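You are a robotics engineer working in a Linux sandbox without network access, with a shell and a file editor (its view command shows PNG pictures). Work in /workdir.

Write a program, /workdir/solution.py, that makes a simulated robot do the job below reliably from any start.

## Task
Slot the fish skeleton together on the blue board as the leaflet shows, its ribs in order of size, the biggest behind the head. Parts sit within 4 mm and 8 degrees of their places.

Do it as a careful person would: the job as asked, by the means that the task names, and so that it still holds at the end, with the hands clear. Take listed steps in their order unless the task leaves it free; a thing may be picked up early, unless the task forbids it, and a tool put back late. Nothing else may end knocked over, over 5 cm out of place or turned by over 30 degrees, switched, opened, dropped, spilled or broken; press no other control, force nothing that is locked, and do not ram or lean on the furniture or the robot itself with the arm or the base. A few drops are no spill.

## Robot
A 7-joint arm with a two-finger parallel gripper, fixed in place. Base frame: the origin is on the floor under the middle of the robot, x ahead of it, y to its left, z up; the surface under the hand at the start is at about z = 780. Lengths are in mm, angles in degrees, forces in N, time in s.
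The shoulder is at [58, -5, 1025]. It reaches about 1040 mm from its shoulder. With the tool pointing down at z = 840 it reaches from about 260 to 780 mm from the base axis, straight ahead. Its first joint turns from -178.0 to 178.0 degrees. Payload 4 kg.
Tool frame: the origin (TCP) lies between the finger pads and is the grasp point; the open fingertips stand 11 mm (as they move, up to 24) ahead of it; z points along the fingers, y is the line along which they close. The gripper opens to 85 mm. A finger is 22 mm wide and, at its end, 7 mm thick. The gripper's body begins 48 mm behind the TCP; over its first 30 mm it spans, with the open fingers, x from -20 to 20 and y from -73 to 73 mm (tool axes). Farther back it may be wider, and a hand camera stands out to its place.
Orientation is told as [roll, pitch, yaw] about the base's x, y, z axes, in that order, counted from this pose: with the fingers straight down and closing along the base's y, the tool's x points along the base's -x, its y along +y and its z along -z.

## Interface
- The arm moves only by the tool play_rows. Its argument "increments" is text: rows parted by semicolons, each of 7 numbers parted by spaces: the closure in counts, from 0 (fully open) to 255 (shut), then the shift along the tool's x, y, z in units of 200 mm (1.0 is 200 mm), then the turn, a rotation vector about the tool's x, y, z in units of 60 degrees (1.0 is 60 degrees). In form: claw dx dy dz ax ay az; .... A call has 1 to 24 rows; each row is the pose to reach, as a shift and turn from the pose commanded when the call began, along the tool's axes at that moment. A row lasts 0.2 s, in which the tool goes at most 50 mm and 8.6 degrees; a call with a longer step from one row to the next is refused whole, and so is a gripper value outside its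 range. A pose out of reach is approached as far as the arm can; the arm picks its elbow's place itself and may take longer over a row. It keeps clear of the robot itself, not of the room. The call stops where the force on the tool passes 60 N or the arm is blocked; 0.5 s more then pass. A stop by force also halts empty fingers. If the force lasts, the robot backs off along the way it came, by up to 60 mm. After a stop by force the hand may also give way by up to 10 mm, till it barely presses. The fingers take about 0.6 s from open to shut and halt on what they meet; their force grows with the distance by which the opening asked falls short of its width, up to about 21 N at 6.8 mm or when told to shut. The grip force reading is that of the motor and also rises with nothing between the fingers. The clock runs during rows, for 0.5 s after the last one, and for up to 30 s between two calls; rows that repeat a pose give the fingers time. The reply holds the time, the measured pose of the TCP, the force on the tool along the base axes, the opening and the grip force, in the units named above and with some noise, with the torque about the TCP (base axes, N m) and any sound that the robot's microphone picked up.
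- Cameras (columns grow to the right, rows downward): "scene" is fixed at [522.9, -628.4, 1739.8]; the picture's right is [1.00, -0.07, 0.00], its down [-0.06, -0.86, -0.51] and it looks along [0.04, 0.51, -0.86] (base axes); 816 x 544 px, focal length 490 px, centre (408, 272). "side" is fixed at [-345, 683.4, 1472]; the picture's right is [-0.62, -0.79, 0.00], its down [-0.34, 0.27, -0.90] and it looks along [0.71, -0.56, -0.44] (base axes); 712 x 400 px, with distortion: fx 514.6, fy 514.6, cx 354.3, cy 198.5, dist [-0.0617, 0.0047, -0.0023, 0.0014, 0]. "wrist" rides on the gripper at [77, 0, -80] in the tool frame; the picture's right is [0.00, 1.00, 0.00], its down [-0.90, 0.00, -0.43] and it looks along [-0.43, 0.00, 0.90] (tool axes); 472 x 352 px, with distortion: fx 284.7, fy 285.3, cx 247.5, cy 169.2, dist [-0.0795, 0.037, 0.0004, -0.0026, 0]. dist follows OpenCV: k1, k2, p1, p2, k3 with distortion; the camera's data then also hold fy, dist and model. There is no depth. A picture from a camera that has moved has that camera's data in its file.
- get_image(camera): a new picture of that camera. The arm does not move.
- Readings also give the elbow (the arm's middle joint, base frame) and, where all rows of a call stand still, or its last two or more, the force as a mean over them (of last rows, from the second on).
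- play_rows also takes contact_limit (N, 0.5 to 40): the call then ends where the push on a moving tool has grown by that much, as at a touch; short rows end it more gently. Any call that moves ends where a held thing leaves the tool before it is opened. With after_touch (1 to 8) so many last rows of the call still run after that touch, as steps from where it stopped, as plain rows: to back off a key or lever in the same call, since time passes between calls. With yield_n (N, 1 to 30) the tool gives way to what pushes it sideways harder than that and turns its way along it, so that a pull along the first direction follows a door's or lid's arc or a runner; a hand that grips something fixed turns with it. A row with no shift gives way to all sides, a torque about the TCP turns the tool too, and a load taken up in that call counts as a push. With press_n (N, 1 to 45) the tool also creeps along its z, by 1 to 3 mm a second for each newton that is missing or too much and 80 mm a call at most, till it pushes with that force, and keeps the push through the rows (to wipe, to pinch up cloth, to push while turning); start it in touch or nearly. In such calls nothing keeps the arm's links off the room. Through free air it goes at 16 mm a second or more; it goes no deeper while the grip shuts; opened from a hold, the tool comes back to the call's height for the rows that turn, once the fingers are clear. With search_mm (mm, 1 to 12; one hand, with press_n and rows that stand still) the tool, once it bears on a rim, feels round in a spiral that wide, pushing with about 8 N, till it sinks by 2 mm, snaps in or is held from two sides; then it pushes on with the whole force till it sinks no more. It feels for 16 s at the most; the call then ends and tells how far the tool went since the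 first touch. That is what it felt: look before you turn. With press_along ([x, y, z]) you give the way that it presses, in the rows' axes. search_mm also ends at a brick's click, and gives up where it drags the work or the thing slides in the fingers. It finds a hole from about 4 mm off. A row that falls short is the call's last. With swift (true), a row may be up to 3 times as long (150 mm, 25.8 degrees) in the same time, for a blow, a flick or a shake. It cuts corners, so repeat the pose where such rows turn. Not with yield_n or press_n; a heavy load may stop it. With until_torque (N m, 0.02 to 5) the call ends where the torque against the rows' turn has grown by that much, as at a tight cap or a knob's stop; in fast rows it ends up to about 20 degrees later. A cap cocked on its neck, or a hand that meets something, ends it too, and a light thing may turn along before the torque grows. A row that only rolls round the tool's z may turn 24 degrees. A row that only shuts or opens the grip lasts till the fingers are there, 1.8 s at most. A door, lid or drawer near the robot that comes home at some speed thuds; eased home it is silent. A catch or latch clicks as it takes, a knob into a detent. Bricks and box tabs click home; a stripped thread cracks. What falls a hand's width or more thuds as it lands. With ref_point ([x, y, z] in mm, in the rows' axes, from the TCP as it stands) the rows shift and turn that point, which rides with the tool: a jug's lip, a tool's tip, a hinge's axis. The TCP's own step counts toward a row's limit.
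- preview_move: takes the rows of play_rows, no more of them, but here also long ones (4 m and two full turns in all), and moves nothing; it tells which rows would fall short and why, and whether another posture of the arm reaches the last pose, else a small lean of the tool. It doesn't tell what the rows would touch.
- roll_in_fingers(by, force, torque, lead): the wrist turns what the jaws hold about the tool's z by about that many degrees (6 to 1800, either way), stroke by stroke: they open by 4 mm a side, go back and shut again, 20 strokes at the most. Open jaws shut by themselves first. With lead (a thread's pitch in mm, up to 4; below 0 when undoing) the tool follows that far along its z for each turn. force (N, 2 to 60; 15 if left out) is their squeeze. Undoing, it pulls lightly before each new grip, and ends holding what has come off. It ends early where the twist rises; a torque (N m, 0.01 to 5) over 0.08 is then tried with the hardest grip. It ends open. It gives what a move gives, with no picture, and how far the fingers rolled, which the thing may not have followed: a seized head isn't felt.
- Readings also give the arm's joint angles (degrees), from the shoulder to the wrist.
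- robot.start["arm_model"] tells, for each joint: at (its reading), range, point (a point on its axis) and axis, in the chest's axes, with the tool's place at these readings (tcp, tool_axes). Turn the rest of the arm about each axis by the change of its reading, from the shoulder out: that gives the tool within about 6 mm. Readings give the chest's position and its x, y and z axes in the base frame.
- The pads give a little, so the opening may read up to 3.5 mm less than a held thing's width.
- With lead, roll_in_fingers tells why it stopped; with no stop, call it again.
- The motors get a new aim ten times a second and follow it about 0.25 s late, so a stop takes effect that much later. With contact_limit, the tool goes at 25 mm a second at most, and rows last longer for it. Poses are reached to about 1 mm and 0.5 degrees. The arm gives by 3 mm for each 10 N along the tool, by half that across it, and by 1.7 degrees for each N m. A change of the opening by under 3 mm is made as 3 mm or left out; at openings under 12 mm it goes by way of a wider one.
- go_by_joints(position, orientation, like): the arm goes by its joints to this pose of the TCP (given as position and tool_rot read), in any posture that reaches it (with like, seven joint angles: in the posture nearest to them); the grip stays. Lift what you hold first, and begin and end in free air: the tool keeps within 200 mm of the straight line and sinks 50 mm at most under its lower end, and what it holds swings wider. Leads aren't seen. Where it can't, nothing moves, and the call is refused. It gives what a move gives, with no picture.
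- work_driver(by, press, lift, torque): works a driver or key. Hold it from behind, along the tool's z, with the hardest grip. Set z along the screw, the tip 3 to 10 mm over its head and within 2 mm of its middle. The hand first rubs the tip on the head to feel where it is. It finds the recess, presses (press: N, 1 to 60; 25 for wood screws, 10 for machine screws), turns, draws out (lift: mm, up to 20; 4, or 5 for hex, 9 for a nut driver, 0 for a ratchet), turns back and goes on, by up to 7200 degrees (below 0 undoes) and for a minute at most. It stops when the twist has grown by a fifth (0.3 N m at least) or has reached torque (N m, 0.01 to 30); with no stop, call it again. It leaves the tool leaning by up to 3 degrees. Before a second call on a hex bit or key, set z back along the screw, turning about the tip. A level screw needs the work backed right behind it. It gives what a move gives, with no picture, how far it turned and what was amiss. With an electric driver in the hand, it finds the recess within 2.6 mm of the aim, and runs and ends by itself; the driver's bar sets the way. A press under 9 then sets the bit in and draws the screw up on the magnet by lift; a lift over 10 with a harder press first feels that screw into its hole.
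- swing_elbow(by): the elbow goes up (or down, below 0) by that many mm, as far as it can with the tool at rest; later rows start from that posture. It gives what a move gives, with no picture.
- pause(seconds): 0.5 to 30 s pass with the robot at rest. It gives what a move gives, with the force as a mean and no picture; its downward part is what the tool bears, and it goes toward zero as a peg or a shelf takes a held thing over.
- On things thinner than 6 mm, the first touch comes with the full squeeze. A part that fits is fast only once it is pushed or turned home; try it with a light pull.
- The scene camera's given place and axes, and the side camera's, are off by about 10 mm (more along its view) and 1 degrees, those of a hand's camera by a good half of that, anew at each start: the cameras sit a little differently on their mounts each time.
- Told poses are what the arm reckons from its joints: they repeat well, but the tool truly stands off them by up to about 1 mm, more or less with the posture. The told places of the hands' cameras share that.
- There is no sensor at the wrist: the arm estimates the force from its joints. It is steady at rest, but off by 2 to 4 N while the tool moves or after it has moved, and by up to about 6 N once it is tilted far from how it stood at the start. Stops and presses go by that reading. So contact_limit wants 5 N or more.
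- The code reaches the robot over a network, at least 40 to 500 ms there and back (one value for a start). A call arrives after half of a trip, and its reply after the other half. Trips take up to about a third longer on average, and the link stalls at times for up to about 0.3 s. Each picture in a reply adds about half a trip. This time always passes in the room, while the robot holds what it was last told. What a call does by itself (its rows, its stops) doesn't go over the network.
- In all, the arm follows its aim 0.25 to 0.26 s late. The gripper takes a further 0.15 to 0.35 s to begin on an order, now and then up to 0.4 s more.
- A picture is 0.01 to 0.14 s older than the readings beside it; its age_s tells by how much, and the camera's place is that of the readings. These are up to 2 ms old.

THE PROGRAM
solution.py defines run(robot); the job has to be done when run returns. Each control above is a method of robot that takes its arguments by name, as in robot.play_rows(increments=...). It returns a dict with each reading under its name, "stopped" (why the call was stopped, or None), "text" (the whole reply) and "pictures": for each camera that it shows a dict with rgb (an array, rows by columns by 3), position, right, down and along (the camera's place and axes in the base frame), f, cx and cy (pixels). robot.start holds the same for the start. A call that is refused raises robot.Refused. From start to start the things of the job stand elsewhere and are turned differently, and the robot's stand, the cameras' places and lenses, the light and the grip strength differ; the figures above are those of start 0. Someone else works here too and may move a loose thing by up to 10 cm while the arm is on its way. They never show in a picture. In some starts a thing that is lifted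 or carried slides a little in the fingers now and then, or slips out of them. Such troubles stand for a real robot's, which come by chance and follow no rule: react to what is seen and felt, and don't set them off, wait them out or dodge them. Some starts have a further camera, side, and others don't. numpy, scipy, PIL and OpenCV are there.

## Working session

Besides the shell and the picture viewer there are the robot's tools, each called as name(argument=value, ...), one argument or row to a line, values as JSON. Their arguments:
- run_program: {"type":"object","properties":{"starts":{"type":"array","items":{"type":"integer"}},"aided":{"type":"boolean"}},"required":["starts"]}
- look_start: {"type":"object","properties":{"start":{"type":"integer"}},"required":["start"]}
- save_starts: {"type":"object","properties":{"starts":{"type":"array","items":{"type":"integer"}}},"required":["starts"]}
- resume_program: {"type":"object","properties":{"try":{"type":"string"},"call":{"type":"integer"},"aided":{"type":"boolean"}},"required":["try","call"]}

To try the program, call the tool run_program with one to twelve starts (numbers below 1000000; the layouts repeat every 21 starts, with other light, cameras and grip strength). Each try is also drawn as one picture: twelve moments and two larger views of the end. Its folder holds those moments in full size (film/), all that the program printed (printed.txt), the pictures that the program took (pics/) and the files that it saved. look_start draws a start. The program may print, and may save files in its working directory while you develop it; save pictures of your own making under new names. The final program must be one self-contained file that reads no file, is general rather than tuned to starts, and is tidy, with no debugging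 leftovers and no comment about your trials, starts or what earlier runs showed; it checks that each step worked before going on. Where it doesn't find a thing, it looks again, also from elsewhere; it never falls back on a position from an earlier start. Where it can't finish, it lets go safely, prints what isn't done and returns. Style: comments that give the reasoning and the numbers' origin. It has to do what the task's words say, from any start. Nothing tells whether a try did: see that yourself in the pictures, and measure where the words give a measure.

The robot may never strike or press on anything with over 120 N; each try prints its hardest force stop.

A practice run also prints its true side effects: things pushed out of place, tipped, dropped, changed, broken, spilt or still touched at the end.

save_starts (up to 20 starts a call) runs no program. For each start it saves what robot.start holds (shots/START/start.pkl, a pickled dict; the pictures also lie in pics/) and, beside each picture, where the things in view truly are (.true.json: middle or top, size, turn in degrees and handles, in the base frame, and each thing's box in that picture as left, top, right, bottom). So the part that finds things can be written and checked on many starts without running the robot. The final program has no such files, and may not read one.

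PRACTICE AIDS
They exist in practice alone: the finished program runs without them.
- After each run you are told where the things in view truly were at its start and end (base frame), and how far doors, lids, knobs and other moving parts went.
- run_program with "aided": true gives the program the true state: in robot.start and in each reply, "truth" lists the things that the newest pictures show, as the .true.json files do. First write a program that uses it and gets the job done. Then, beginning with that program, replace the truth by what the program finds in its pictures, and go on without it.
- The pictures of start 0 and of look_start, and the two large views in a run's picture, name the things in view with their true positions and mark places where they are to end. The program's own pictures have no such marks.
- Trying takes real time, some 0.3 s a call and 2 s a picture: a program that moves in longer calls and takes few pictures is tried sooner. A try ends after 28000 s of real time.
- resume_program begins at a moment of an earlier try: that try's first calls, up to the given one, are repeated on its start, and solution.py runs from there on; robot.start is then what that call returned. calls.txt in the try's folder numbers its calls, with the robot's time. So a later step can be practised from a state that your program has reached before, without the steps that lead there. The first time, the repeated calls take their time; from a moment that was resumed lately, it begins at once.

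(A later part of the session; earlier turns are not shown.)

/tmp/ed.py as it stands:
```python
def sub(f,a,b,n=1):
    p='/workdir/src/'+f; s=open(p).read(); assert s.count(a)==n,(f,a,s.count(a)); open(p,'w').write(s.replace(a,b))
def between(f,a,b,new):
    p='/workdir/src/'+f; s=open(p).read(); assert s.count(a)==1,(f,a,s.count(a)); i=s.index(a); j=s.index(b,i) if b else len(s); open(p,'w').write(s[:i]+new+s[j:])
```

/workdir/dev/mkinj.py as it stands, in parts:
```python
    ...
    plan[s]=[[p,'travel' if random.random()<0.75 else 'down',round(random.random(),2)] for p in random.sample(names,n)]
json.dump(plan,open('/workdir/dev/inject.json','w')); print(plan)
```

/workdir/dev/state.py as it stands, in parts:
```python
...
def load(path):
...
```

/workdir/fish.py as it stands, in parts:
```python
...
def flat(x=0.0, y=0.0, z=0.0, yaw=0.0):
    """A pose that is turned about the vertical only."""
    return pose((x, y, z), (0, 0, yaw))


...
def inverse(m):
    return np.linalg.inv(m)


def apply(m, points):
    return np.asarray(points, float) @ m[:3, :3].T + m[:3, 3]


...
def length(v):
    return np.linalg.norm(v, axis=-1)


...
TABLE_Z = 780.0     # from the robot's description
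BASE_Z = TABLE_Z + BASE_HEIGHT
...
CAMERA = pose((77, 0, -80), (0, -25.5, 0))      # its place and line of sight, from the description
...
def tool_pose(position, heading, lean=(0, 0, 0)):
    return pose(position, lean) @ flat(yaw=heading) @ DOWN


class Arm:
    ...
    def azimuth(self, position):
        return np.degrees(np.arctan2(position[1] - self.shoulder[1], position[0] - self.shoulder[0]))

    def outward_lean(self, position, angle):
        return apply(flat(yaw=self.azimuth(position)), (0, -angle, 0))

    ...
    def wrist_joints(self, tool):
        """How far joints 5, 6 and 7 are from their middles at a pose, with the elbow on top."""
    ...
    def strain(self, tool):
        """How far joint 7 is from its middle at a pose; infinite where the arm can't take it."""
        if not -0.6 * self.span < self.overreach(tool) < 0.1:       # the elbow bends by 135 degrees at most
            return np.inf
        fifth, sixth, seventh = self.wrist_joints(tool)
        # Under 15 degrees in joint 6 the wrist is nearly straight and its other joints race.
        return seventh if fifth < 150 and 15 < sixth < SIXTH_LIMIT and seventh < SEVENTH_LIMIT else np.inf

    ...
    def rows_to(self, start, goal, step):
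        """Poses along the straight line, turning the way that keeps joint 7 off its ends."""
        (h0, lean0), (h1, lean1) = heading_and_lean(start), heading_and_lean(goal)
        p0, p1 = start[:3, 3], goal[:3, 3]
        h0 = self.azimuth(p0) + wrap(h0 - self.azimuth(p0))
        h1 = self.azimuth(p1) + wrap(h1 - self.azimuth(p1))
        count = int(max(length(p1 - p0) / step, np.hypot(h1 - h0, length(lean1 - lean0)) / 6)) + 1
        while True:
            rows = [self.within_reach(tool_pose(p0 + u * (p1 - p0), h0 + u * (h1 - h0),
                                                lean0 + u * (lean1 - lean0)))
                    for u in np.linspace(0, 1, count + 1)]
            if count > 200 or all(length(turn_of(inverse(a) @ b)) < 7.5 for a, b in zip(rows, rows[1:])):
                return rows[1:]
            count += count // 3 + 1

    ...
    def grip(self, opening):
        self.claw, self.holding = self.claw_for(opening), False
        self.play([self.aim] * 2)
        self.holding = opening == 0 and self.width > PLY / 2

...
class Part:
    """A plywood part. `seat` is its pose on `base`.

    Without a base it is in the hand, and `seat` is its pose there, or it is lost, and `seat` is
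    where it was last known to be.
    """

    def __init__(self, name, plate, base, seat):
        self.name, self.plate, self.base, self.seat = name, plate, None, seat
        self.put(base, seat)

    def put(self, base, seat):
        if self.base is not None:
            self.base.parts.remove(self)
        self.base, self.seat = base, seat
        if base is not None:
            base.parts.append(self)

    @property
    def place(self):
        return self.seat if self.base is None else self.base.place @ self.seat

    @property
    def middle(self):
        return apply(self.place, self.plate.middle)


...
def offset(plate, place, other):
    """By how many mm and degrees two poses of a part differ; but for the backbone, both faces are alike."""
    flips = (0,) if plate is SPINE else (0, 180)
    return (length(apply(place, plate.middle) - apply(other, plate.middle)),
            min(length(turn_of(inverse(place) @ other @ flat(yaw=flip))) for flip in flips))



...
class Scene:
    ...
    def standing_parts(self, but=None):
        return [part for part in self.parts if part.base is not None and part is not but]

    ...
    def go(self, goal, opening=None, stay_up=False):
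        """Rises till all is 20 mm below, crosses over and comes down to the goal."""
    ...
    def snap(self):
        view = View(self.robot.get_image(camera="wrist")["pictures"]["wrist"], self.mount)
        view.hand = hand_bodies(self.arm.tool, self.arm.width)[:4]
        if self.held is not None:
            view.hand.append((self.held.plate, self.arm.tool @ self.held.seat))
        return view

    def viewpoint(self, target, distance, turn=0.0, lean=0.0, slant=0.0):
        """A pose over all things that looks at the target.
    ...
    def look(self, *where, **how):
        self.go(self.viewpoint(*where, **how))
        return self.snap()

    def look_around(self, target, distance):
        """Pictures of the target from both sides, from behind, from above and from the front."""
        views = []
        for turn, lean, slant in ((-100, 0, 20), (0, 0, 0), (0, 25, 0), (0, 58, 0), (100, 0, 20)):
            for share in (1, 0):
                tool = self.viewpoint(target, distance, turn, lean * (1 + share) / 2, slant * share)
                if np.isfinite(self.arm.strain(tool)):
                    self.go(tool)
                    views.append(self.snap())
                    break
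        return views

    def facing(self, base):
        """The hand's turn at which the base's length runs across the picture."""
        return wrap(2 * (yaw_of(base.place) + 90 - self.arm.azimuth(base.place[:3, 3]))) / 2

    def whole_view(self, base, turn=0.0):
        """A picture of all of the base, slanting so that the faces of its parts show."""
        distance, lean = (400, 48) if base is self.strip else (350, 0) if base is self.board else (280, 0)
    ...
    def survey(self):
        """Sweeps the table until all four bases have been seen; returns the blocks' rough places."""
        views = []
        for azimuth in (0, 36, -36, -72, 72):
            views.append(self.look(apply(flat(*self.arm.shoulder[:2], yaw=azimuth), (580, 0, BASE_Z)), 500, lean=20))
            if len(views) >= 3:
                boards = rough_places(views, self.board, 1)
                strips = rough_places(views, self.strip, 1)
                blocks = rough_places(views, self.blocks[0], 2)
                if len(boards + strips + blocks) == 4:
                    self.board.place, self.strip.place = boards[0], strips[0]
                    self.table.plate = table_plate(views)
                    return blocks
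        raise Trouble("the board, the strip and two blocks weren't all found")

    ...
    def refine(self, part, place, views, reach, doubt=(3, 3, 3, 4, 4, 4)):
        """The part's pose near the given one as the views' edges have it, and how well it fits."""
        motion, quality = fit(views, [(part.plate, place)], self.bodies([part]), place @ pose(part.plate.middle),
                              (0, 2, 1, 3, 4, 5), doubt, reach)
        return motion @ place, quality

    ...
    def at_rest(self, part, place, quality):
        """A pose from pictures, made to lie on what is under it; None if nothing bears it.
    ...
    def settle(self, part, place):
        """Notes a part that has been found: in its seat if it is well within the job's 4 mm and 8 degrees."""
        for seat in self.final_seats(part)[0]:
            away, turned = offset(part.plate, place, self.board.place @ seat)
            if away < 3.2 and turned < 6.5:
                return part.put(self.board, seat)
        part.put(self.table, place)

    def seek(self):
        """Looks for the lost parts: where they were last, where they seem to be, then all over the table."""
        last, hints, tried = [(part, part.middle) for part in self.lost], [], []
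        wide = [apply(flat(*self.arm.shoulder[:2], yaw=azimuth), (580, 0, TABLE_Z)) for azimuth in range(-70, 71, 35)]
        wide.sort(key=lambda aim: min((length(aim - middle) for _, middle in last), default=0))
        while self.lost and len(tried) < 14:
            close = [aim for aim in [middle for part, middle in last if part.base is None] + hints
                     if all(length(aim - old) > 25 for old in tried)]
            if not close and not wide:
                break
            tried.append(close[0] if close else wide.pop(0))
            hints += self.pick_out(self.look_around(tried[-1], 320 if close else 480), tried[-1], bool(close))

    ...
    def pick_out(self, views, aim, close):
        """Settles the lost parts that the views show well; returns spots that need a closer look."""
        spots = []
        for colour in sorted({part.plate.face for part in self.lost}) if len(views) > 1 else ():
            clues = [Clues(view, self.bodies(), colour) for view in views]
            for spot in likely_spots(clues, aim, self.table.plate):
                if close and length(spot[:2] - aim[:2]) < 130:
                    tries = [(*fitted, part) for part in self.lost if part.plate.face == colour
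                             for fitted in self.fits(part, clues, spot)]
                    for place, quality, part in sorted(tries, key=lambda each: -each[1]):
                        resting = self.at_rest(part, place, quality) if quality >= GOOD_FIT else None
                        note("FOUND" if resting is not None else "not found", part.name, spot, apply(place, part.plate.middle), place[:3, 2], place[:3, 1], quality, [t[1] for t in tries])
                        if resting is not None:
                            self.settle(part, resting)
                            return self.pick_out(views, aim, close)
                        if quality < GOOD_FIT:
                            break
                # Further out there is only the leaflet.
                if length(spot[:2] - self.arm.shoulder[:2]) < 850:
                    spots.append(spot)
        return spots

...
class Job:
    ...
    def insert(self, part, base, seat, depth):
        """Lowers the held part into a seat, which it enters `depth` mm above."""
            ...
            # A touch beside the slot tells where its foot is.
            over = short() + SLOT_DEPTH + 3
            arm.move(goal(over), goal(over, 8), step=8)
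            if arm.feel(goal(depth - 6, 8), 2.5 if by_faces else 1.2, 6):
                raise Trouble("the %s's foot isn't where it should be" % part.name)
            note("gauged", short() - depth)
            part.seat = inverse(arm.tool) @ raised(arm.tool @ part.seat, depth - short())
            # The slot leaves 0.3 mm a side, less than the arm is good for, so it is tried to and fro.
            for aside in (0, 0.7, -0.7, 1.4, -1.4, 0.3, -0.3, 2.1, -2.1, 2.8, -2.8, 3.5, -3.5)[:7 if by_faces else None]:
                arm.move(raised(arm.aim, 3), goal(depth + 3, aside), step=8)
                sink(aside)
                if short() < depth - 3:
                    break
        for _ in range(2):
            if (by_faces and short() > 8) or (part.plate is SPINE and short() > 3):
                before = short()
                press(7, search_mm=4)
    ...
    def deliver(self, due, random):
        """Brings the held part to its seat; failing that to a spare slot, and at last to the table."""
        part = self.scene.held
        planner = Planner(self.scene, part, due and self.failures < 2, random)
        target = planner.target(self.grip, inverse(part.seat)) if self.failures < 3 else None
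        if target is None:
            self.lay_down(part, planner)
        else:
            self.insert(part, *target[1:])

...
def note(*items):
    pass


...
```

View /workdir/tmp.png

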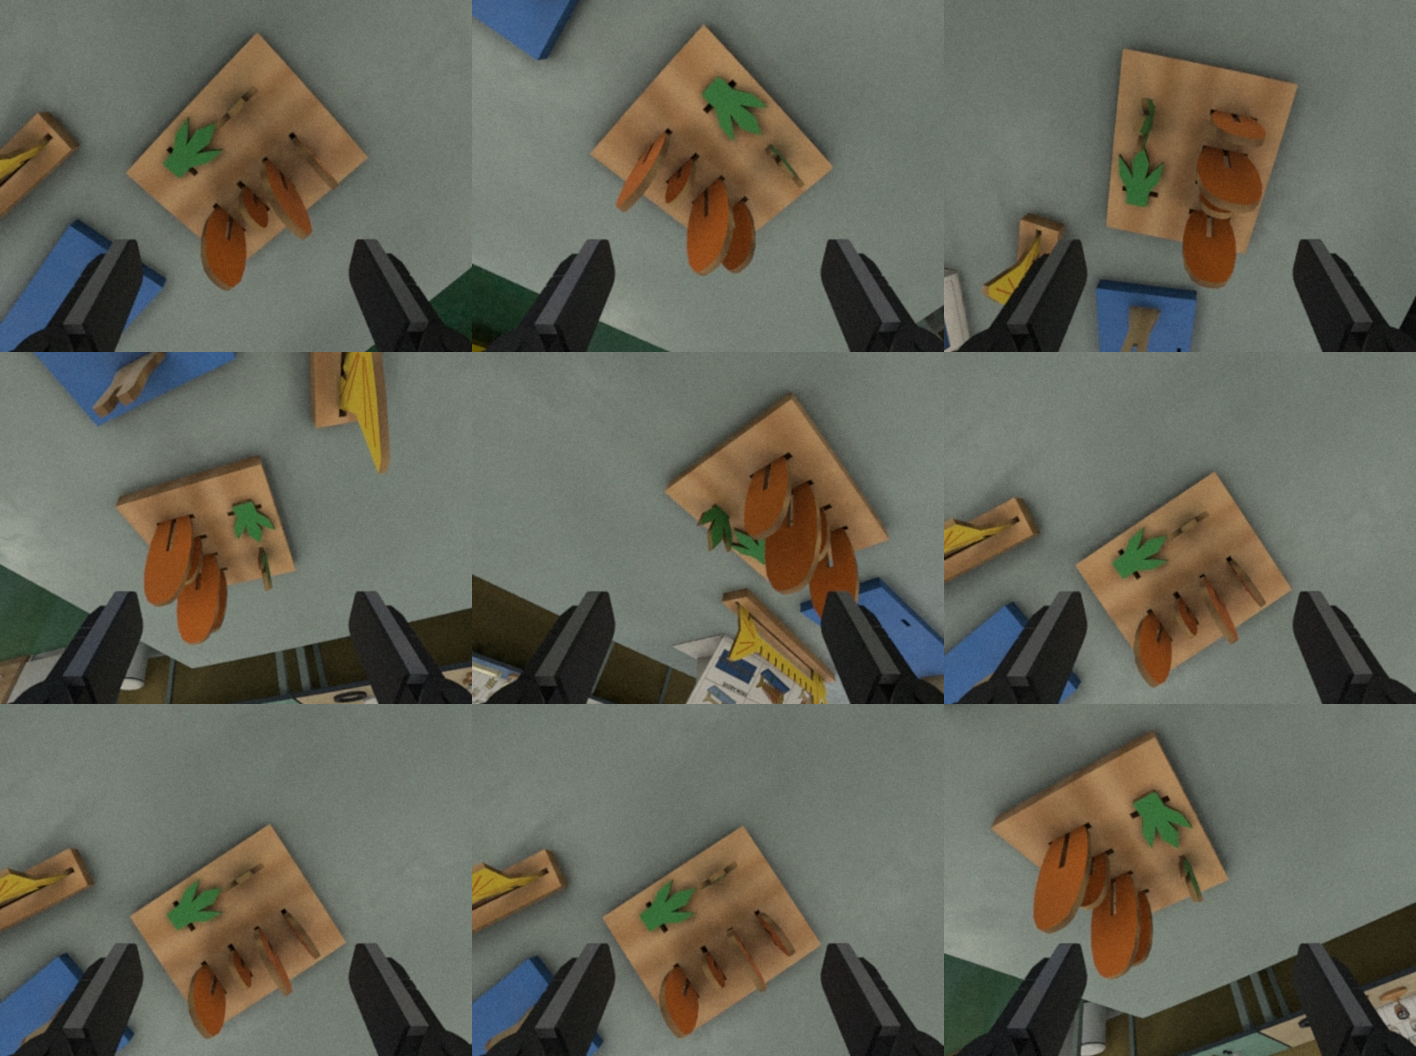

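```bash
cd /workdir; cat > /tmp/e.py <<'E'
import sys; sys.path.insert(0,'/workdir/dev')
from ed import *
J,S,A,F='60_job.py','55_scene.py','40_arm.py','50_find.py'
sub(F,'''    where it was last known to be.
    """''','''    where it was last known to be. `home` is the last slot in which it waited, as (base, seat).
    """''')
sub(F,'''        self.name, self.plate, self.base, self.seat = name, plate, None, seat
''','''        self.name, self.plate, self.base, self.seat, self.home = name, plate, None, seat, None
''')
sub(F,'''            base.parts.append(self)

''','''            base.parts.append(self)
            self.home = (base, seat) if base.slots else self.home

''')
between(S,"    def look_around(self","    def facing(self",'''    def look_around(self, target, distance):
        """Pictures of the target from above and from four sides that differ as much as the arm allows."""
        tools = [self.viewpoint(target, distance, turn, lean, slant) for turn in range(-140, 141, 35)
                 for lean, slant in ((0, 0), (0, 18), (25, 0), (55, 0))]
        # From lower than 43 degrees, the things hide too much of each other.
        tools = [tool for tool in tools if (tool @ CAMERA)[2, 2] < -0.68 and self.arm.strain(tool) < 150]
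        if not tools:
            return []
        lines = np.array([(tool @ CAMERA)[:3, 2] for tool in tools])
        chosen, views = [lines[:, 2].argmin()], []
        for _ in range(4):
            chosen.append((lines @ lines[chosen].T).max(1).argmin())
        for k in np.unique(chosen):
            self.go(tools[k])
            views.append(self.snap())
        return views

''')
sub(S,'''        part.put(self.table, place)
''','''        # A slot tells the part's turn better than pictures do, and a grip aslant would twist its base.
        base, seat = part.home
        away, turned = offset(part.plate, place, base.place @ seat)
        part.put(*(part.home if away < 6 and turned < 14 else (self.table, place)))
''')
sub(S,'''        spots = []
        for colour in sorted(''','''        for part in self.lost if close and views else ():
            # It may be where it was, too hidden or too thin for its colour to tell.
            place, quality = self.refine(part, part.place, views, 2)
            note("still there", part.name, quality)
            twin = any(p.plate is part.plate and length(p.middle - part.middle) < 20 for p in self.standing_parts())
            resting = self.at_rest(part, place, quality) if quality > 0.75 and not twin else None
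            if resting is not None:
                note("FOUND", part.name, apply(place, part.plate.middle), place[:3, 2], place[:3, 1], quality)
                self.settle(part, resting)
        spots = []
        for colour in sorted(''')
sub(A,'''        count = int(max(length(p1 - p0) / step''','''        a0, a1, half = self.azimuth(p0), self.azimuth(p1), (p0 + p1) / 2
        if abs(a1 - a0) > 60 and length(half[:2] - self.shoulder[:2]) < 360:
            # The straight line would pass too near the robot itself.
            half = tool_pose(self.ahead((a0 + a1) / 2, 500, half[2]), (h0 + h1) / 2, (lean0 + lean1) / 2)
            return self.rows_to(start, half, step) + self.rows_to(half, goal, step)
        count = int(max(length(p1 - p0) / step''')
sub(A,'''    def outward_lean(self''','''    def ahead(self, azimuth, radius, height):
        return apply(flat(*self.shoulder[:2], yaw=azimuth), (radius, 0, height))

    def outward_lean(self''')
sub(S,"self.look(apply(flat(*self.arm.shoulder[:2], yaw=azimuth), (580, 0, BASE_Z)), 500, lean=20)","self.look(self.arm.ahead(azimuth, 580, BASE_Z), 500, lean=20)")
sub(S,"wide = [apply(flat(*self.arm.shoulder[:2], yaw=azimuth), (580, 0, TABLE_Z)) for","wide = [self.arm.ahead(azimuth, 580, TABLE_Z) for")
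sub(J,"target = planner.target(self.grip, inverse(part.seat)) if self.failures < 3 else None",
'''# Held by its edges, a part turns in the fingers at each bump, so it gets one try only.
        tries = 3 if self.grip.by_faces else 1
        target = planner.target(self.grip, inverse(part.seat)) if self.failures < tries else None''')
sub(J,"for aside in (0, 0.7, -0.7, 1.4, -1.4, 0.3, -0.3, 2.1, -2.1, 2.8, -2.8, 3.5, -3.5)[:7 if by_faces else None]:","for aside in (0, 0.7, -0.7, 1.4, -1.4, 0.3, -0.3, 2.1, -2.1):")
E
python3 /tmp/e.py && ./build.sh; cat > dev/t4.py <<'E'
import sys; sys.path.insert(0,'/workdir')
import fish,state,time
from fish import *
np.set_printoptions(precision=2,suppress=True,linewidth=200)
sc,k=state.load('/workdir/states/drag1201.pkl')
sc.go=lambda t,*a,**k: (setattr(sc,'t',t))
sc.snap=lambda: sc.t
sc.arm.width=85
for tg,d in (((633,-470,820),320),((582,-100,800),320),((400,0,783),320),((820,50,783),320),((258,540,780),480),((640,0,780),480),((300,-300,783),320)):
    t=time.time(); T=sc.look_around(np.array(tg,float),d); print(tg,'%.1fs'%(time.time()-t))
    for m in T:
        c=m@CAMERA; print('    tcp',m[:3,3].round(),'sight',c[:3,2],'dist %.0f'%length(c[:3,3]-tg),'joints',np.round(sc.arm.wrist_joints(m)),'r %.0f'%length(m[:2,3]-sc.arm.shoulder[:2]), 'cam r %.0f z %.0f'%(length(c[:2,3]),c[2,3]))
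E
python3 dev/t4.py
```

```text
(633, -470, 820) 0.2s
    tcp [ 555. -455. 1023.] sight [ 0.5  -0.06 -0.86] dist 320 joints [  0.  91. 137.] r 673 cam r 653 z 1096
    tcp [ 519. -525.  997.] sight [ 0.62  0.34 -0.71] dist 320 joints [19. 88. 87.] r 698 cam r 723 z 1048
    tcp [ 607. -449. 1035.] sight [-0.01  0.01 -1.  ] dist 320 joints [ 0. 58.  0.] r 708 cam r 791 z 1140
    tcp [ 665. -348.  997.] sight [-0.21 -0.67 -0.71] dist 320 joints [19. 88. 87.] r 698 cam r 745 z 1048
    tcp [ 603. -397. 1023.] sight [ 0.16 -0.48 -0.86] dist 320 joints [  0.  91. 137.] r 673 cam r 663 z 1096
(582, -100, 800) 0.1s
    tcp [ 475. -160.  980.] sight [ 0.6   0.34 -0.73] dist 320 joints [ 20.  53. 108.] r 445 cam r 441 z 1032
    tcp [ 601. -221.  980.] sight [-0.11  0.68 -0.73] dist 320 joints [14. 98. 52.] r 585 cam r 694 z 1032
    tcp [ 549.  -94. 1015.] sight [-0.01  0.   -1.  ] dist 320 joints [ 0. 38.  0.] r 498 cam r 593 z 1120
    tcp [645.   5. 980.] sight [-0.35 -0.59 -0.73] dist 320 joints [14. 98. 52.] r 585 cam r 701 z 1032
    tcp [505.  -5. 980.] sight [ 0.43 -0.53 -0.73] dist 320 joints [ 20.  53. 108.] r 445 cam r 449 z 1032
(400, 0, 783) 0.4s
    tcp [301. -83. 970.] sight [ 0.53  0.44 -0.73] dist 330 joints [22. 54. 86.] r 255 cam r 269 z 1022
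    tcp [ 444. -121.  970.] sight [-0.24  0.65 -0.73] dist 330 joints [12. 78. 39.] r 403 cam r 523 z 1022
    tcp [367.   0. 998.] sight [-0.01 -0.   -1.  ] dist 320 joints [ 0. 35.  0.] r 307 cam r 403 z 1103
    tcp [444. 121. 970.] sight [-0.24 -0.65 -0.73] dist 330 joints [12. 78. 39.] r 403 cam r 523 z 1022
    tcp [301.  83. 970.] sight [ 0.53 -0.44 -0.73] dist 330 joints [22. 54. 86.] r 255 cam r 269 z 1022
(820, 50, 783) 0.3s
    tcp [751.   8. 985.] sight [ 0.42  0.3  -0.86] dist 320 joints [  0.  86. 137.] r 691 cam r 687 z 1057
    tcp [758. -86. 980.] sight [ 0.26  0.66 -0.71] dist 350 joints [20. 81. 83.] r 704 cam r 753 z 1030
    tcp [785.  48. 998.] sight [ 0.  0. -1.] dist 320 joints [ 0. 54.  0.] r 726 cam r 821 z 1103
    tcp [741. 177. 980.] sight [ 0.34 -0.62 -0.71] dist 350 joints [20. 81. 83.] r 704 cam r 750 z 1030
    tcp [746.  83. 985.] sight [ 0.46 -0.24 -0.86] dist 320 joints [  0.  86. 137.] r 691 cam r 686 z 1057
(258, 540, 780) 0.2s
    tcp [ 337.  321. 1076.] sight [-0.23  0.65 -0.73] dist 480 joints [ 18.  73. 102.] r 424 cam r 435 z 1128
    tcp [ 418.  448. 1108.] sight [-0.51  0.23 -0.83] dist 480 joints [15. 86. 41.] r 573 cam r 660 z 1179
    tcp [ 247.  510. 1155.] sight [-0.   -0.01 -1.  ] dist 480 joints [ 0. 65.  0.] r 543 cam r 603 z 1260
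    tcp [  77.  573. 1108.] sight [ 0.53 -0.15 -0.83] dist 480 joints [15. 86. 41.] r 573 cam r 613 z 1179
    tcp [  56.  424. 1076.] sight [ 0.6   0.34 -0.73] dist 480 joints [ 18.  73. 102.] r 424 cam r 377 z 1128
(640, 0, 780) 0.1s
    tcp [ 462. -149. 1076.] sight [ 0.53  0.44 -0.73] dist 480 joints [ 18.  73. 103.] r 429 cam r 441 z 1128
    tcp [ 604. -180. 1108.] sight [ 0.05  0.55 -0.83] dist 480 joints [15. 84. 40.] r 574 cam r 670 z 1180
    tcp [ 608.    0. 1155.] sight [-0.01 -0.   -1.  ] dist 480 joints [ 0. 65.  0.] r 548 cam r 644 z 1260
    tcp [ 604.  180. 1108.] sight [ 0.05 -0.55 -0.83] dist 480 joints [15. 84. 40.] r 574 cam r 670 z 1180
    tcp [ 462.  149. 1076.] sight [ 0.53 -0.44 -0.73] dist 480 joints [ 18.  73. 103.] r 429 cam r 441 z 1128
(300, -300, 783) 0.3s
    tcp [ 173. -275.  970.] sight [ 0.67 -0.14 -0.73] dist 330 joints [22. 52. 92.] r 297 cam r 267 z 1022
    tcp [ 233. -410.  970.] sight [ 0.36  0.59 -0.73] dist 330 joints [13. 80. 42.] r 445 cam r 526 z 1022
    tcp [ 279. -274.  998.] sight [-0.01  0.01 -1.  ] dist 320 joints [ 0. 33.  0.] r 351 cam r 427 z 1103
    tcp [ 422. -259.  970.] sight [-0.65 -0.22 -0.73] dist 330 joints [13. 80. 42.] r 445 cam r 563 z 1022
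    tcp [ 303. -171.  970.] sight [-0.02 -0.69 -0.73] dist 330 joints [22. 52. 92.] r 297 cam r 314 z 1022
```

```bash
cd /workdir && wc -l src/*.py && cat src/40_arm.py
```

```text
    70 src/00_head.py
   120 src/10_shape.py
    69 src/20_kit.py
   208 src/30_view.py
   227 src/40_arm.py
   308 src/50_find.py
   379 src/55_scene.py
   363 src/58_plan.py
   305 src/60_job.py
  2049 total
# ---------------------------------------------------------------- the arm

DOWN = pose(turn=(180, 0, 0))       # fingers down, camera on the far side: joint 7 is at 0
TOOL_AT_ZERO = np.diag([-1.0, 1.0, -1.0])
CAMERA = pose((77, 0, -80), (0, -25.5, 0))      # its place and line of sight, from the description
TIP = 24.0                          # the nearly shut fingertips stand this far ahead of the TCP
PAD = 11.0                          # half the width of a finger
FULLY_OPEN = 85.0
SIXTH_LIMIT, SEVENTH_LIMIT = 108.0, 160.0       # joints 6 and 7 end at 117 and 175 degrees


class Trouble(Exception):
    """A step didn't go as planned; the text says what was seen or felt."""


class Slipped(Trouble):
    """The held part has left the fingers."""


class Moved(Exception):
    """A base has been found somewhere else, so the step has to be planned anew."""


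def tip_at(opening):
    """How far the fingertips stand ahead of the TCP; they come forward as they shut."""
    return TIP - 13 * (opening / FULLY_OPEN) ** 2.5


@lru_cache(maxsize=None)
def hand_plates(opening):
    """Pads, linkages, gripper base with its cable box, camera and wrist module, from pictures."""
    inner, tip = opening / 2, tip_at(opening)
    across = pose(turn=np.full(3, 120 / np.sqrt(3)))    # outlines in the tool's y-z plane
    pad = [(inner, tip), (inner + 7, tip), (inner + 12.5, tip - 6), (inner + 12.5, tip - 38),
           (inner, tip - 38)]
    linkage = [(inner, tip - 38), (inner + 12.5, tip - 38), (inner + 30, tip - 45),
               (inner + 35, tip - 52), (61 + 0.28 * inner, -66 - 0.4 * inner), (36, -100), (0, -100),
               (0, -48)]
    blocks = ((box(-8, -191, 92, 216), 76), (box(68, -100, 60, 36), 30), (box(40, -150, 80, 36), 100))
    return ([Plate([[(side * y, z) for y, z in ring]], thick, OTHER, OTHER, across)
             for ring, thick in ((pad, 2 * PAD), (linkage, 36)) for side in (1, -1)]
            + [Plate([ring], thick, OTHER, OTHER, pose(turn=(90, 0, 0))) for ring, thick in blocks])


def hand_bodies(tool, opening):
    return [(plate, tool) for plate in hand_plates(round(2 * opening) / 2)]


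def heading_and_lean(tool):
    """Splits an orientation into a turn about the vertical and a lean about a level axis."""
    axis = np.cross([0, 0, -1.0], tool[:3, 2])
    lean = axis / max(length(axis), 1e-9) * np.degrees(np.arctan2(length(axis), -tool[2, 2]))
    return yaw_of(pose(turn=-lean) @ tool), lean


def tool_pose(position, heading, lean=(0, 0, 0)):
    return pose(position, lean) @ flat(yaw=heading) @ DOWN


class Arm:
    """Moves to poses in the base frame and keeps the newest readings."""

    def __init__(self, robot):
        self.robot = robot
        model = robot.start["arm_model"]
        joints = np.array(model["point"]) + robot.start["chest position"]
        tcp = np.array(model["tcp"]) + robot.start["chest position"]
        self.shoulder = np.r_[joints[0, :2], joints[1, 2]]
        self.hand_length = length(joints[5] - tcp)
        self.upper, self.fore = length(joints[3] - joints[1]), length(joints[5] - joints[3])
        # 4 mm short of the stretched arm, where the elbow still bends by 12 degrees.
        self.span = self.upper + self.fore - 4
        self.claw, self.holding = 0, False
        self._read(robot.start, known=False)

    def _read(self, reply, known):
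        """Keeps a reply, and the estimate of the commanded pose from which rows count.

        Each move lands about 0.5 mm off at random, so the commanded pose is carried along and
        only drawn towards the readings; after a stop it is taken from them anew.
        """
        self.reply, self.width = reply, reply["width"]
        self.tool = pose(reply["position"])
        self.tool[:3, :3] = Rotation.from_euler("xyz", reply["tool_rot"], degrees=True).as_matrix() @ TOOL_AT_ZERO
        error = inverse(self.aim) @ self.tool if known else None
        if not known or length(error[:3, 3]) > 6:
            self.aim, self.readings = self.tool, 1
        else:
            self.readings = min(self.readings + 1, 8)
            self.aim = self.aim @ pose(error[:3, 3] / self.readings, turn_of(error) / self.readings)
        return reply

    def call(self, control, **arguments):
        try:
            return control(**arguments)
        except self.robot.Refused as refusal:
            raise Trouble("the robot refused a move: %s" % refusal) from None

    def azimuth(self, position):
        return np.degrees(np.arctan2(position[1] - self.shoulder[1], position[0] - self.shoulder[0]))

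    def ahead(self, azimuth, radius, height):
        return apply(flat(*self.shoulder[:2], yaw=azimuth), (radius, 0, height))

    def outward_lean(self, position, angle):
        return apply(flat(yaw=self.azimuth(position)), (0, -angle, 0))

    def overreach(self, tool):
        """How far the wrist would lie beyond the arm's span."""
        return length(apply(tool, (0, 0, -self.hand_length)) - self.shoulder) - self.span

    def wrist_joints(self, tool):
        """How far joints 5, 6 and 7 are from their middles at a pose, with the elbow on top."""
        line = apply(tool, (0, 0, -self.hand_length)) - self.shoulder
        left, reach = np.array([-line[1], line[0], 0]) / length(line[:2]), length(line)
        bend = np.arccos(np.clip((self.fore ** 2 + reach ** 2 - self.upper ** 2) / (2 * self.fore * reach), -1, 1))
        forearm = line * np.cos(bend) + np.cross(left, line) * np.sin(bend)
        hinge = np.cross(forearm, tool[:3, 2])
        return angle_between(hinge, left), angle_between(forearm, tool[:3, 2]), angle_between(hinge, -tool[:3, 1])

    def strain(self, tool):
        """How far joint 7 is from its middle at a pose; infinite where the arm can't take it."""
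        if not -0.6 * self.span < self.overreach(tool) < 0.1:       # the elbow bends by 135 degrees at most
            return np.inf
        fifth, sixth, seventh = self.wrist_joints(tool)
        # Under 15 degrees in joint 6 the wrist is nearly straight and its other joints race.
        return seventh if fifth < 150 and 15 < sixth < SIXTH_LIMIT and seventh < SEVENTH_LIMIT else np.inf

    def within_reach(self, tool):
        """The pose, leaning outwards about the TCP just as far as the arm's span and joint 6 need."""
        position = tool[:3, 3].copy()
        for _ in range(40):
            # A degree brings the wrist 5.4 mm nearer at most.
            angle = max(self.overreach(tool) / 5.5, (self.wrist_joints(tool)[1] - SIXTH_LIMIT - 1) / 2)
            if angle < 0.01:
                break
            tool = turned_about(position, self.outward_lean(position, max(angle, 0.02))) @ tool
        return tool

    def rows_to(self, start, goal, step):
        """Poses along the straight line, turning the way that keeps joint 7 off its ends."""
        (h0, lean0), (h1, lean1) = heading_and_lean(start), heading_and_lean(goal)
        p0, p1 = start[:3, 3], goal[:3, 3]
        h0 = self.azimuth(p0) + wrap(h0 - self.azimuth(p0))
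        h1 = self.azimuth(p1) + wrap(h1 - self.azimuth(p1))
        a0, a1, half = self.azimuth(p0), self.azimuth(p1), (p0 + p1) / 2
        if abs(a1 - a0) > 60 and length(half[:2] - self.shoulder[:2]) < 360:
            # The straight line would pass too near the robot itself.
            half = tool_pose(self.ahead((a0 + a1) / 2, 500, half[2]), (h0 + h1) / 2, (lean0 + lean1) / 2)
            return self.rows_to(start, half, step) + self.rows_to(half, goal, step)
        count = int(max(length(p1 - p0) / step, np.hypot(h1 - h0, length(lean1 - lean0)) / 6)) + 1
        while True:
            rows = [self.within_reach(tool_pose(p0 + u * (p1 - p0), h0 + u * (h1 - h0),
                                                lean0 + u * (lean1 - lean0)))
                    for u in np.linspace(0, 1, count + 1)]
            if count > 200 or all(length(turn_of(inverse(a) @ b)) < 7.5 for a, b in zip(rows, rows[1:])):
                return rows[1:]
            count += count // 3 + 1

    def play(self, rows, **options):
        """Runs poses as rows; tells whether all of them ran."""
        for first in range(0, len(rows), 24):
            steps = [inverse(self.aim) @ row for row in rows[first:first + 24]]
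            text = "; ".join("%d " % self.claw + " ".join(
                "%.6f" % v for v in np.r_[s[:3, 3] / 200, turn_of(s) / 60]) for s in steps)
            reply = self.call(self.robot.play_rows, increments=text, **options)
            self.aim = self.aim @ steps[-1]
            ran = not reply["stopped"] and "out of reach" not in reply["text"]
            self._read(reply, known=ran and "press_n" not in options)
            if self.holding and ("left the tool" in (reply["stopped"] or "") or self.width < PLY / 2):
                raise Slipped("it slipped out of the fingers")
            if not ran:
                return False
        return True

    def move(self, *goals, step=40.0, opening=None):
        """Goes through the goals in free air and comes to rest at the last."""
        if opening is not None:
            self.claw = self.claw_for(opening)
        rows = [self.aim]
        for goal in goals:
            rows += self.rows_to(rows[-1], goal, step)
        # One more row lets the arm, which follows 0.25 s late, stand before a picture.
        if not self.play(rows[1:] + rows[-1:]):
            raise Trouble("the arm stopped on its way: %s" % (self.reply["stopped"] or "out of reach"))

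    def feel(self, goal, step, limit):
        """Creeps to the goal; tells whether it got there without a touch of `limit` N."""
        return self.play(self.rows_to(self.aim, goal, step), contact_limit=limit)

    @staticmethod
    def claw_for(opening):
        """Counts for an opening: 220 gives 11.2 mm, and each count less 0.345 mm more."""
        return 255 if opening == 0 else int(np.clip(round(220 - (opening - 11.2) / 0.345), 0, 255))

    def grip(self, opening):
        self.claw, self.holding = self.claw_for(opening), False
        self.play([self.aim] * 2)
        self.holding = opening == 0 and self.width > PLY / 2

    def take_posture(self):
        """Brings the elbow on top and joint 7 to its middle, from where all the table is in reach."""
        self.play([self.aim @ pose((0, 0, -k * 30)) for k in (1, 2, 3)])
        azimuth, height = self.azimuth(self.tool[:3, 3]), np.clip(self.tool[2, 3] - TABLE_Z, 370, 420)
        position = apply(flat(*self.shoulder[:2], yaw=azimuth), (480, 0, TABLE_Z + height))
        self._read(self.call(self.robot.go_by_joints, position=position.tolist(), like=[azimuth, 25, 0, 65, 0, 90, 0],
                             orientation=[0, 0, wrap(azimuth + 180)]), known=False)

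    def is_flipped(self):
        """Whether the shoulder or the wrist has passed through its straight position."""
        angles = self.reply["joint angles"]
        return abs(angles[2]) > 90 or angles[5] < 0

    def raise_elbow(self):
        """The elbow sinks to the side over many moves, and the wrist's joints then come to their ends."""
        if abs(self.reply["joint angles"][2]) > 35:
            self._read(self.call(self.robot.swing_elbow, by=200), known=False)

    def looking_at(self, target, distance, heading, lean=(0, 0, 0)):
        """The pose from which the wrist camera has the target in its middle."""
        for _ in range(4):
            turned = tool_pose((0, 0, 0), heading, lean)
            tool = self.within_reach(pose(target - apply(turned @ CAMERA, (0, 0, distance))) @ turned)
            heading, lean = heading_and_lean(tool)
        return tool
```

```bash
cd /workdir && cat src/60_job.py
```

```text
# ---------------------------------------------------------------- the job

class Job:
    def __init__(self, robot):
        self.robot, self.arm = robot, Arm(robot)
        self.scene = Scene(robot, self.arm)
        self.grip = None        # by which the held part was taken
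        self.failures = 0       # of steps since then
        self.mishap = None      # where the last step failed, until things there have been looked at
        self.random = np.random.default_rng(0)

    def glance(self, base, doubt):
        """Looks from where the hand is; tells whether the base seems to be where it was."""
        view = self.scene.snap()
        # A hand that leans far doesn't have the base in sight.
        return view.camera[2, 2] > -0.55 or self.scene.follow(base, view, doubt)

    def come_over(self, base, tool, opening=None):
        """Travels to above a pose, which is given on the base, and makes sure of the base from there."""
        scene, old = self.scene, base.place
        scene.go(base.place @ tool, opening, stay_up=True)
        if base is not scene.table and not self.glance(base, 10):
            scene.find_again(base)
            if length((inverse(old) @ base.place)[:3, 3]) > 10 or abs(wrap(yaw_of(old) - yaw_of(base.place))) > 3:
                raise Moved
            scene.go(base.place @ tool, opening, stay_up=True)
        goal = base.place @ tool
        self.arm.move(self.arm.within_reach(not_below(goal, self.arm.aim[2, 3])))
        if not self.arm.feel(self.arm.within_reach(goal), 8, 8):
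            raise Trouble("the hand met something on its way down")

    def pick(self, part, planner, grip, across, opening):
        arm, scene, base = self.arm, self.scene, part.base
        on_base = part.seat @ turned_about(grip.pivot if across else UP, (across, 0, 0)) @ grip.tool
        self.come_over(base, on_base @ pose((0, 0, -BACK)), opening)
        tool = base.place @ on_base
        if not grip.on_bed:
            reached = arm.feel(tool, 8, 8)
        else:
            # The part is too thin to trust its height to a picture: feel for what it lies on.
            normal = part.place[:3, 1] * np.sign(part.place[2, 1])
            forward = (tip_at(grip.width) - tip_at(opening)) * tool[:3, 2]
            reached = arm.feel(pose(forward + 4 * normal) @ tool, 5, 8)
            touched = reached and not arm.feel(pose(forward - 4 * normal) @ tool, 1, 6)
            bed = (arm.tool[:3, 3] - tool[:3, 3] - forward) @ normal + 0.6 if touched else -2
            note("bed", reached, touched, bed)
            if reached:
                tool = pose(bed * normal) @ tool
                arm.move(tool)
        if not reached:
            raise Trouble("the fingers met something beside the %s" % part.name)
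        arm.grip(0)
        note("gripped", arm.width, grip.width, arm.reply["wrist_force"])
        # The pads give by up to 3.5 mm, and a part that is taken aslant holds them apart.
        if not arm.holding or abs(arm.width - grip.width) > 4.5:
            arm.grip(opening)
            raise Trouble("the fingers didn't get the %s" % part.name)
        if grip.by_faces:
            # The pads square and centre the part; within its own plane it stays as it stood.
            error = inverse(tool) @ arm.tool
            held = grip.tool @ pose(error[:3, 3] * [1, 0, 1], turn_of(error) * [0, 1, 0])
        else:
            held = inverse(part.place) @ arm.tool
            held = held @ pose((0, (inverse(held) @ grip.tool)[1, 3], 0))
        out = raised(pose(planner.swung(grip, across, tool)[:3, 3] - tool[:3, 3]) @ arm.aim, SLOT_DEPTH)
        part.put(None, inverse(held))
        scene.held, self.grip, self.failures = part, grip, 0
        arm.move(arm.within_reach(out), arm.within_reach(raised(out, 12)), step=6)

    def insert(self, part, base, seat, depth):
        """Lowers the held part into a seat, which it enters `depth` mm above."""
        arm, scene, by_faces = self.arm, self.scene, self.grip.by_faces

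        def goal(height, aside=0.0):
            return raised(base.place @ seat @ pose((0, aside, 0)) @ inverse(part.seat), height)

        def short():
            """How far the part would be over its seat if it hadn't slid in the fingers."""
            return arm.tool[2, 3] - goal(0)[2, 3]

        def sink(aside=0.0):
            arm.feel(goal(depth - 6, aside), 2.5 if by_faces else 1.2, 6)
            note("entered", aside, short(), arm.reply["wrist_force"], bool(arm.reply["stopped"]))
            if short() < depth - 3:
                arm.feel(goal(-2, aside), 4 if by_faces else 2, 8)
                note("pushed", short(), arm.reply["wrist_force"], bool(arm.reply["stopped"]))

        def press(force, **options):
            arm.play([arm.aim] * (3 if options else 6), press_n=force, press_along=(-arm.aim[2, :3]).tolist(), **options)
            note("searched" if options else "pressed", short(), arm.reply["wrist_force"])

        self.come_over(base, inverse(base.place) @ goal(depth + 18))
        self.glance(base, 4)
        arm.move(goal(depth + 15))
        sink()
        # Up to 8 mm short, it is home and has slid in the fingers. Beyond, it may as well be on the rim.
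        if depth == SLOT_DEPTH and short() > 8:
            # A touch beside the slot tells where its foot is.
            over = short() + SLOT_DEPTH + 3
            arm.move(goal(over), goal(over, 8), step=8)
            if arm.feel(goal(depth - 6, 8), 2.5 if by_faces else 1.2, 6):
                raise Trouble("the %s's foot isn't where it should be" % part.name)
            note("gauged", short() - depth)
            part.seat = inverse(arm.tool) @ raised(arm.tool @ part.seat, depth - short())
            # The slot leaves 0.3 mm a side, less than the arm is good for, so it is tried to and fro.
            for aside in (0, 0.7, -0.7, 1.4, -1.4, 0.3, -0.3, 2.1, -2.1):
                arm.move(raised(arm.aim, 3), goal(depth + 3, aside), step=8)
                sink(aside)
                if short() < depth - 3:
                    break
        for _ in range(2):
            if (by_faces and short() > 8) or (part.plate is SPINE and short() > 3):
                before = short()
                press(7, search_mm=4)
                if short() > before - 2:
                    break
        if by_faces and short() > 1:
            press(10)
        # A rib or the backbone may be home and have slid by nearly the grip's depth. This far down
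        # it can't fall, and a look will tell the rest.
        if short() > (8 if depth == SLOT_DEPTH else 30):
            arm.move(arm.within_reach(raised(arm.aim, depth + 10)), step=10)
            raise Trouble("the %s didn't go home" % part.name)
        self.let_go(base, seat)
        scene.inspect(base, [part])
        if part in scene.lost:
            raise Trouble("the %s isn't seen in its seat" % part.name)

    def let_go(self, base, seat):
        self.arm.grip(Planner.release(self.grip))
        self.scene.held.put(base, seat)
        self.scene.held = None
        self.arm.move(self.arm.within_reach(self.arm.aim @ pose((0, 0, -BACK))), step=12)

    def lay_down(self, part, planner):
        """Puts the held part on free table."""
        tool = planner.free_spot(self.grip, inverse(part.seat))
        note("lay down", tool[:3, 3], tool[:3, 2])
        self.come_over(self.scene.table, raised(tool, 25))
        self.arm.feel(raised(tool, -15), 2, 6)
        self.let_go(None, self.arm.tool @ part.seat)

    def drag(self, part, tool, shift):
        """Slides the part along under the shut fingertips."""
        arm = self.arm
        self.come_over(self.scene.table, tool @ pose((0, 0, -BACK)), 0)
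        arm.feel(raised(tool, 6), 5, 6)
        arm.feel(raised(tool, -10), 1.5, 6)
        note("on it", arm.tool[:3, 3] - tool[:3, 3], arm.reply["wrist_force"])
        start = arm.aim  #dev
        count = int(length(shift) / 4) + 1
        for first in range(0, count, 24):
            left = shift * (1 - first / count)
            rows = [pose(left * k / (count - first)) @ arm.aim for k in range(1, min(count - first, 24) + 1)]
            arm.play(rows, press_n=6, press_along=(-arm.aim[2, :3]).tolist())
        note("dragged", arm.tool[:3, 3] - start[:3, 3], arm.reply["wrist_force"])
        part.put(None, pose(shift) @ part.place)
        arm.move(raised(arm.aim, 5), raised(arm.aim, 5) @ pose((0, 0, -BACK)), step=12)
        self.scene.review(part.middle)

    def take(self, part, due, random):
        """Picks the part up, or else drags it into the open; tells whether either could be done."""
        scene = self.scene
        if part.base is scene.strip:
            scene.find_again(scene.strip)
        planner = Planner(scene, part, due, random)
        plan = planner.pick()
        if plan is not None:
            self.pick(part, planner, *plan)
        elif part.base is scene.table:
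            plan = planner.drag()
            if plan is not None:
                self.drag(part, *plan)
        return plan is not None

    def deliver(self, due, random):
        """Brings the held part to its seat; failing that to a spare slot, and at last to the table."""
        part = self.scene.held
        planner = Planner(self.scene, part, due and self.failures < 2, random)
        # Held by its edges, a part turns in the fingers at each bump, so it gets one try only.
        tries = 3 if self.grip.by_faces else 1
        target = planner.target(self.grip, inverse(part.seat)) if self.failures < tries else None
        if target is None:
            self.lay_down(part, planner)
        else:
            self.insert(part, *target[1:])

    def advance(self, part, random):
        """Makes one move towards seating the part; tells whether there was any to make."""
        scene = self.scene
        if scene.held is not None:
            self.deliver(scene.held is part and scene.is_due(part), random)
            return True
        if not scene.is_due(part):
            return False
        if part in scene.lost:
            scene.seek()
            return part not in scene.lost
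        # Where it can't be taken, other fallen parts may be in the way.
        others = sorted((p for p in scene.table.parts if p is not part), key=lambda p: length(p.middle - part.middle))
        return any(self.take(each, each is part, random) for each in [part] + others)

    def look_over(self):
        """Checks the parts on the board, with the hand empty so that it hides none."""
        scene = self.scene
        if scene.held is not None:
            self.lay_down(scene.held, Planner(scene, scene.held, False))
        scene.inspect(scene.board, filter(scene.is_placed, scene.parts))

    def persist(self, limit, step):
        """Repeats a step, which is told its number, while it fails or answers that there is more to do."""
        scene = self.scene
        for number in range(limit):
            try:
                self.recover()
                if not step(number):
                    return
            except Moved:
                pass
            except Trouble as trouble:
                note("TROUBLE", trouble)
                self.mishap, self.failures = self.arm.tool[:3, 3], self.failures + 1
                if isinstance(trouble, Slipped):
                    fallen = self.arm.tool @ scene.held.seat
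                    scene.held.put(None, raised(fallen, BASE_Z - apply(fallen, scene.held.plate.middle)[2]))
                    scene.held, self.arm.holding = None, False

    def recover(self):
        """Backs off after a step that failed and, with the hand empty, looks at all around again."""
        arm, scene = self.arm, self.scene
        if self.mishap is None:
            return
        try:
            if scene.held is None:
                arm.move(arm.aim @ pose((0, 0, -BACK)), step=12)
            scene.rise()
        except Slipped:
            raise
        except Trouble:
            arm.take_posture()
        if scene.held is None:
            arm.grip(FULLY_OPEN)
            scene.review(self.mishap)
        self.mishap = None

    def explore(self):
        """Finds everything; starts afresh where that fails, as when a thing is moved meanwhile."""
        for attempts_left in (2, 1, 0):
            try:
                self.scene = Scene(self.robot, self.arm)
                self.arm.take_posture()
                return self.scene.explore()
            except Trouble as trouble:
                note("TROUBLE", trouble)
                if not attempts_left:
                    raise

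    def assemble(self):
        """Places the parts in the leaflet's order, then looks them over and sees to what is amiss."""
        scene = self.scene
        for attempt in range(4):
            for part in scene.parts:
                note("PART", part.name)
                # Two moves seat a part that stands ready, and about seven one that has fallen.
                self.persist(20, lambda move: self.advance(part, self.random if attempt or move > 1 else None))
            self.persist(3, lambda _: self.look_over())
            if all(map(scene.is_placed, scene.parts)):
                break

    def withdraw(self):
        """Lays down what may still be held and takes the open hand clear."""
        arm, scene = self.arm, self.scene
        if scene.held is not None:
            try:
                self.lay_down(scene.held, Planner(scene, scene.held, False))
            except Trouble as trouble:
                print("Setting the %s down right here: %s." % (scene.held.name, trouble))
                arm.holding = False
                arm.feel(raised(arm.aim, TABLE_Z - arm.aim[2, 3]), 4, 6)
                self.let_go(None, arm.tool @ scene.held.seat)
        scene.rise(80)
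        arm.grip(FULLY_OPEN)

    def run(self):
        try:
            self.explore()
            self.assemble()
        except Trouble as trouble:
            print("Stopped: %s." % trouble)
        try:
            self.withdraw()
        except Trouble as trouble:
            print("The hand isn't clear: %s." % trouble)
        missing = [part.name for part in self.scene.parts if not self.scene.is_placed(part)]
        note("NOT DONE", missing)
        print("Not in place: %s." % ", ".join(missing) if missing else "The skeleton is complete.")


def note(*items):
    pass


def run(robot):
    Job(robot).run()
```

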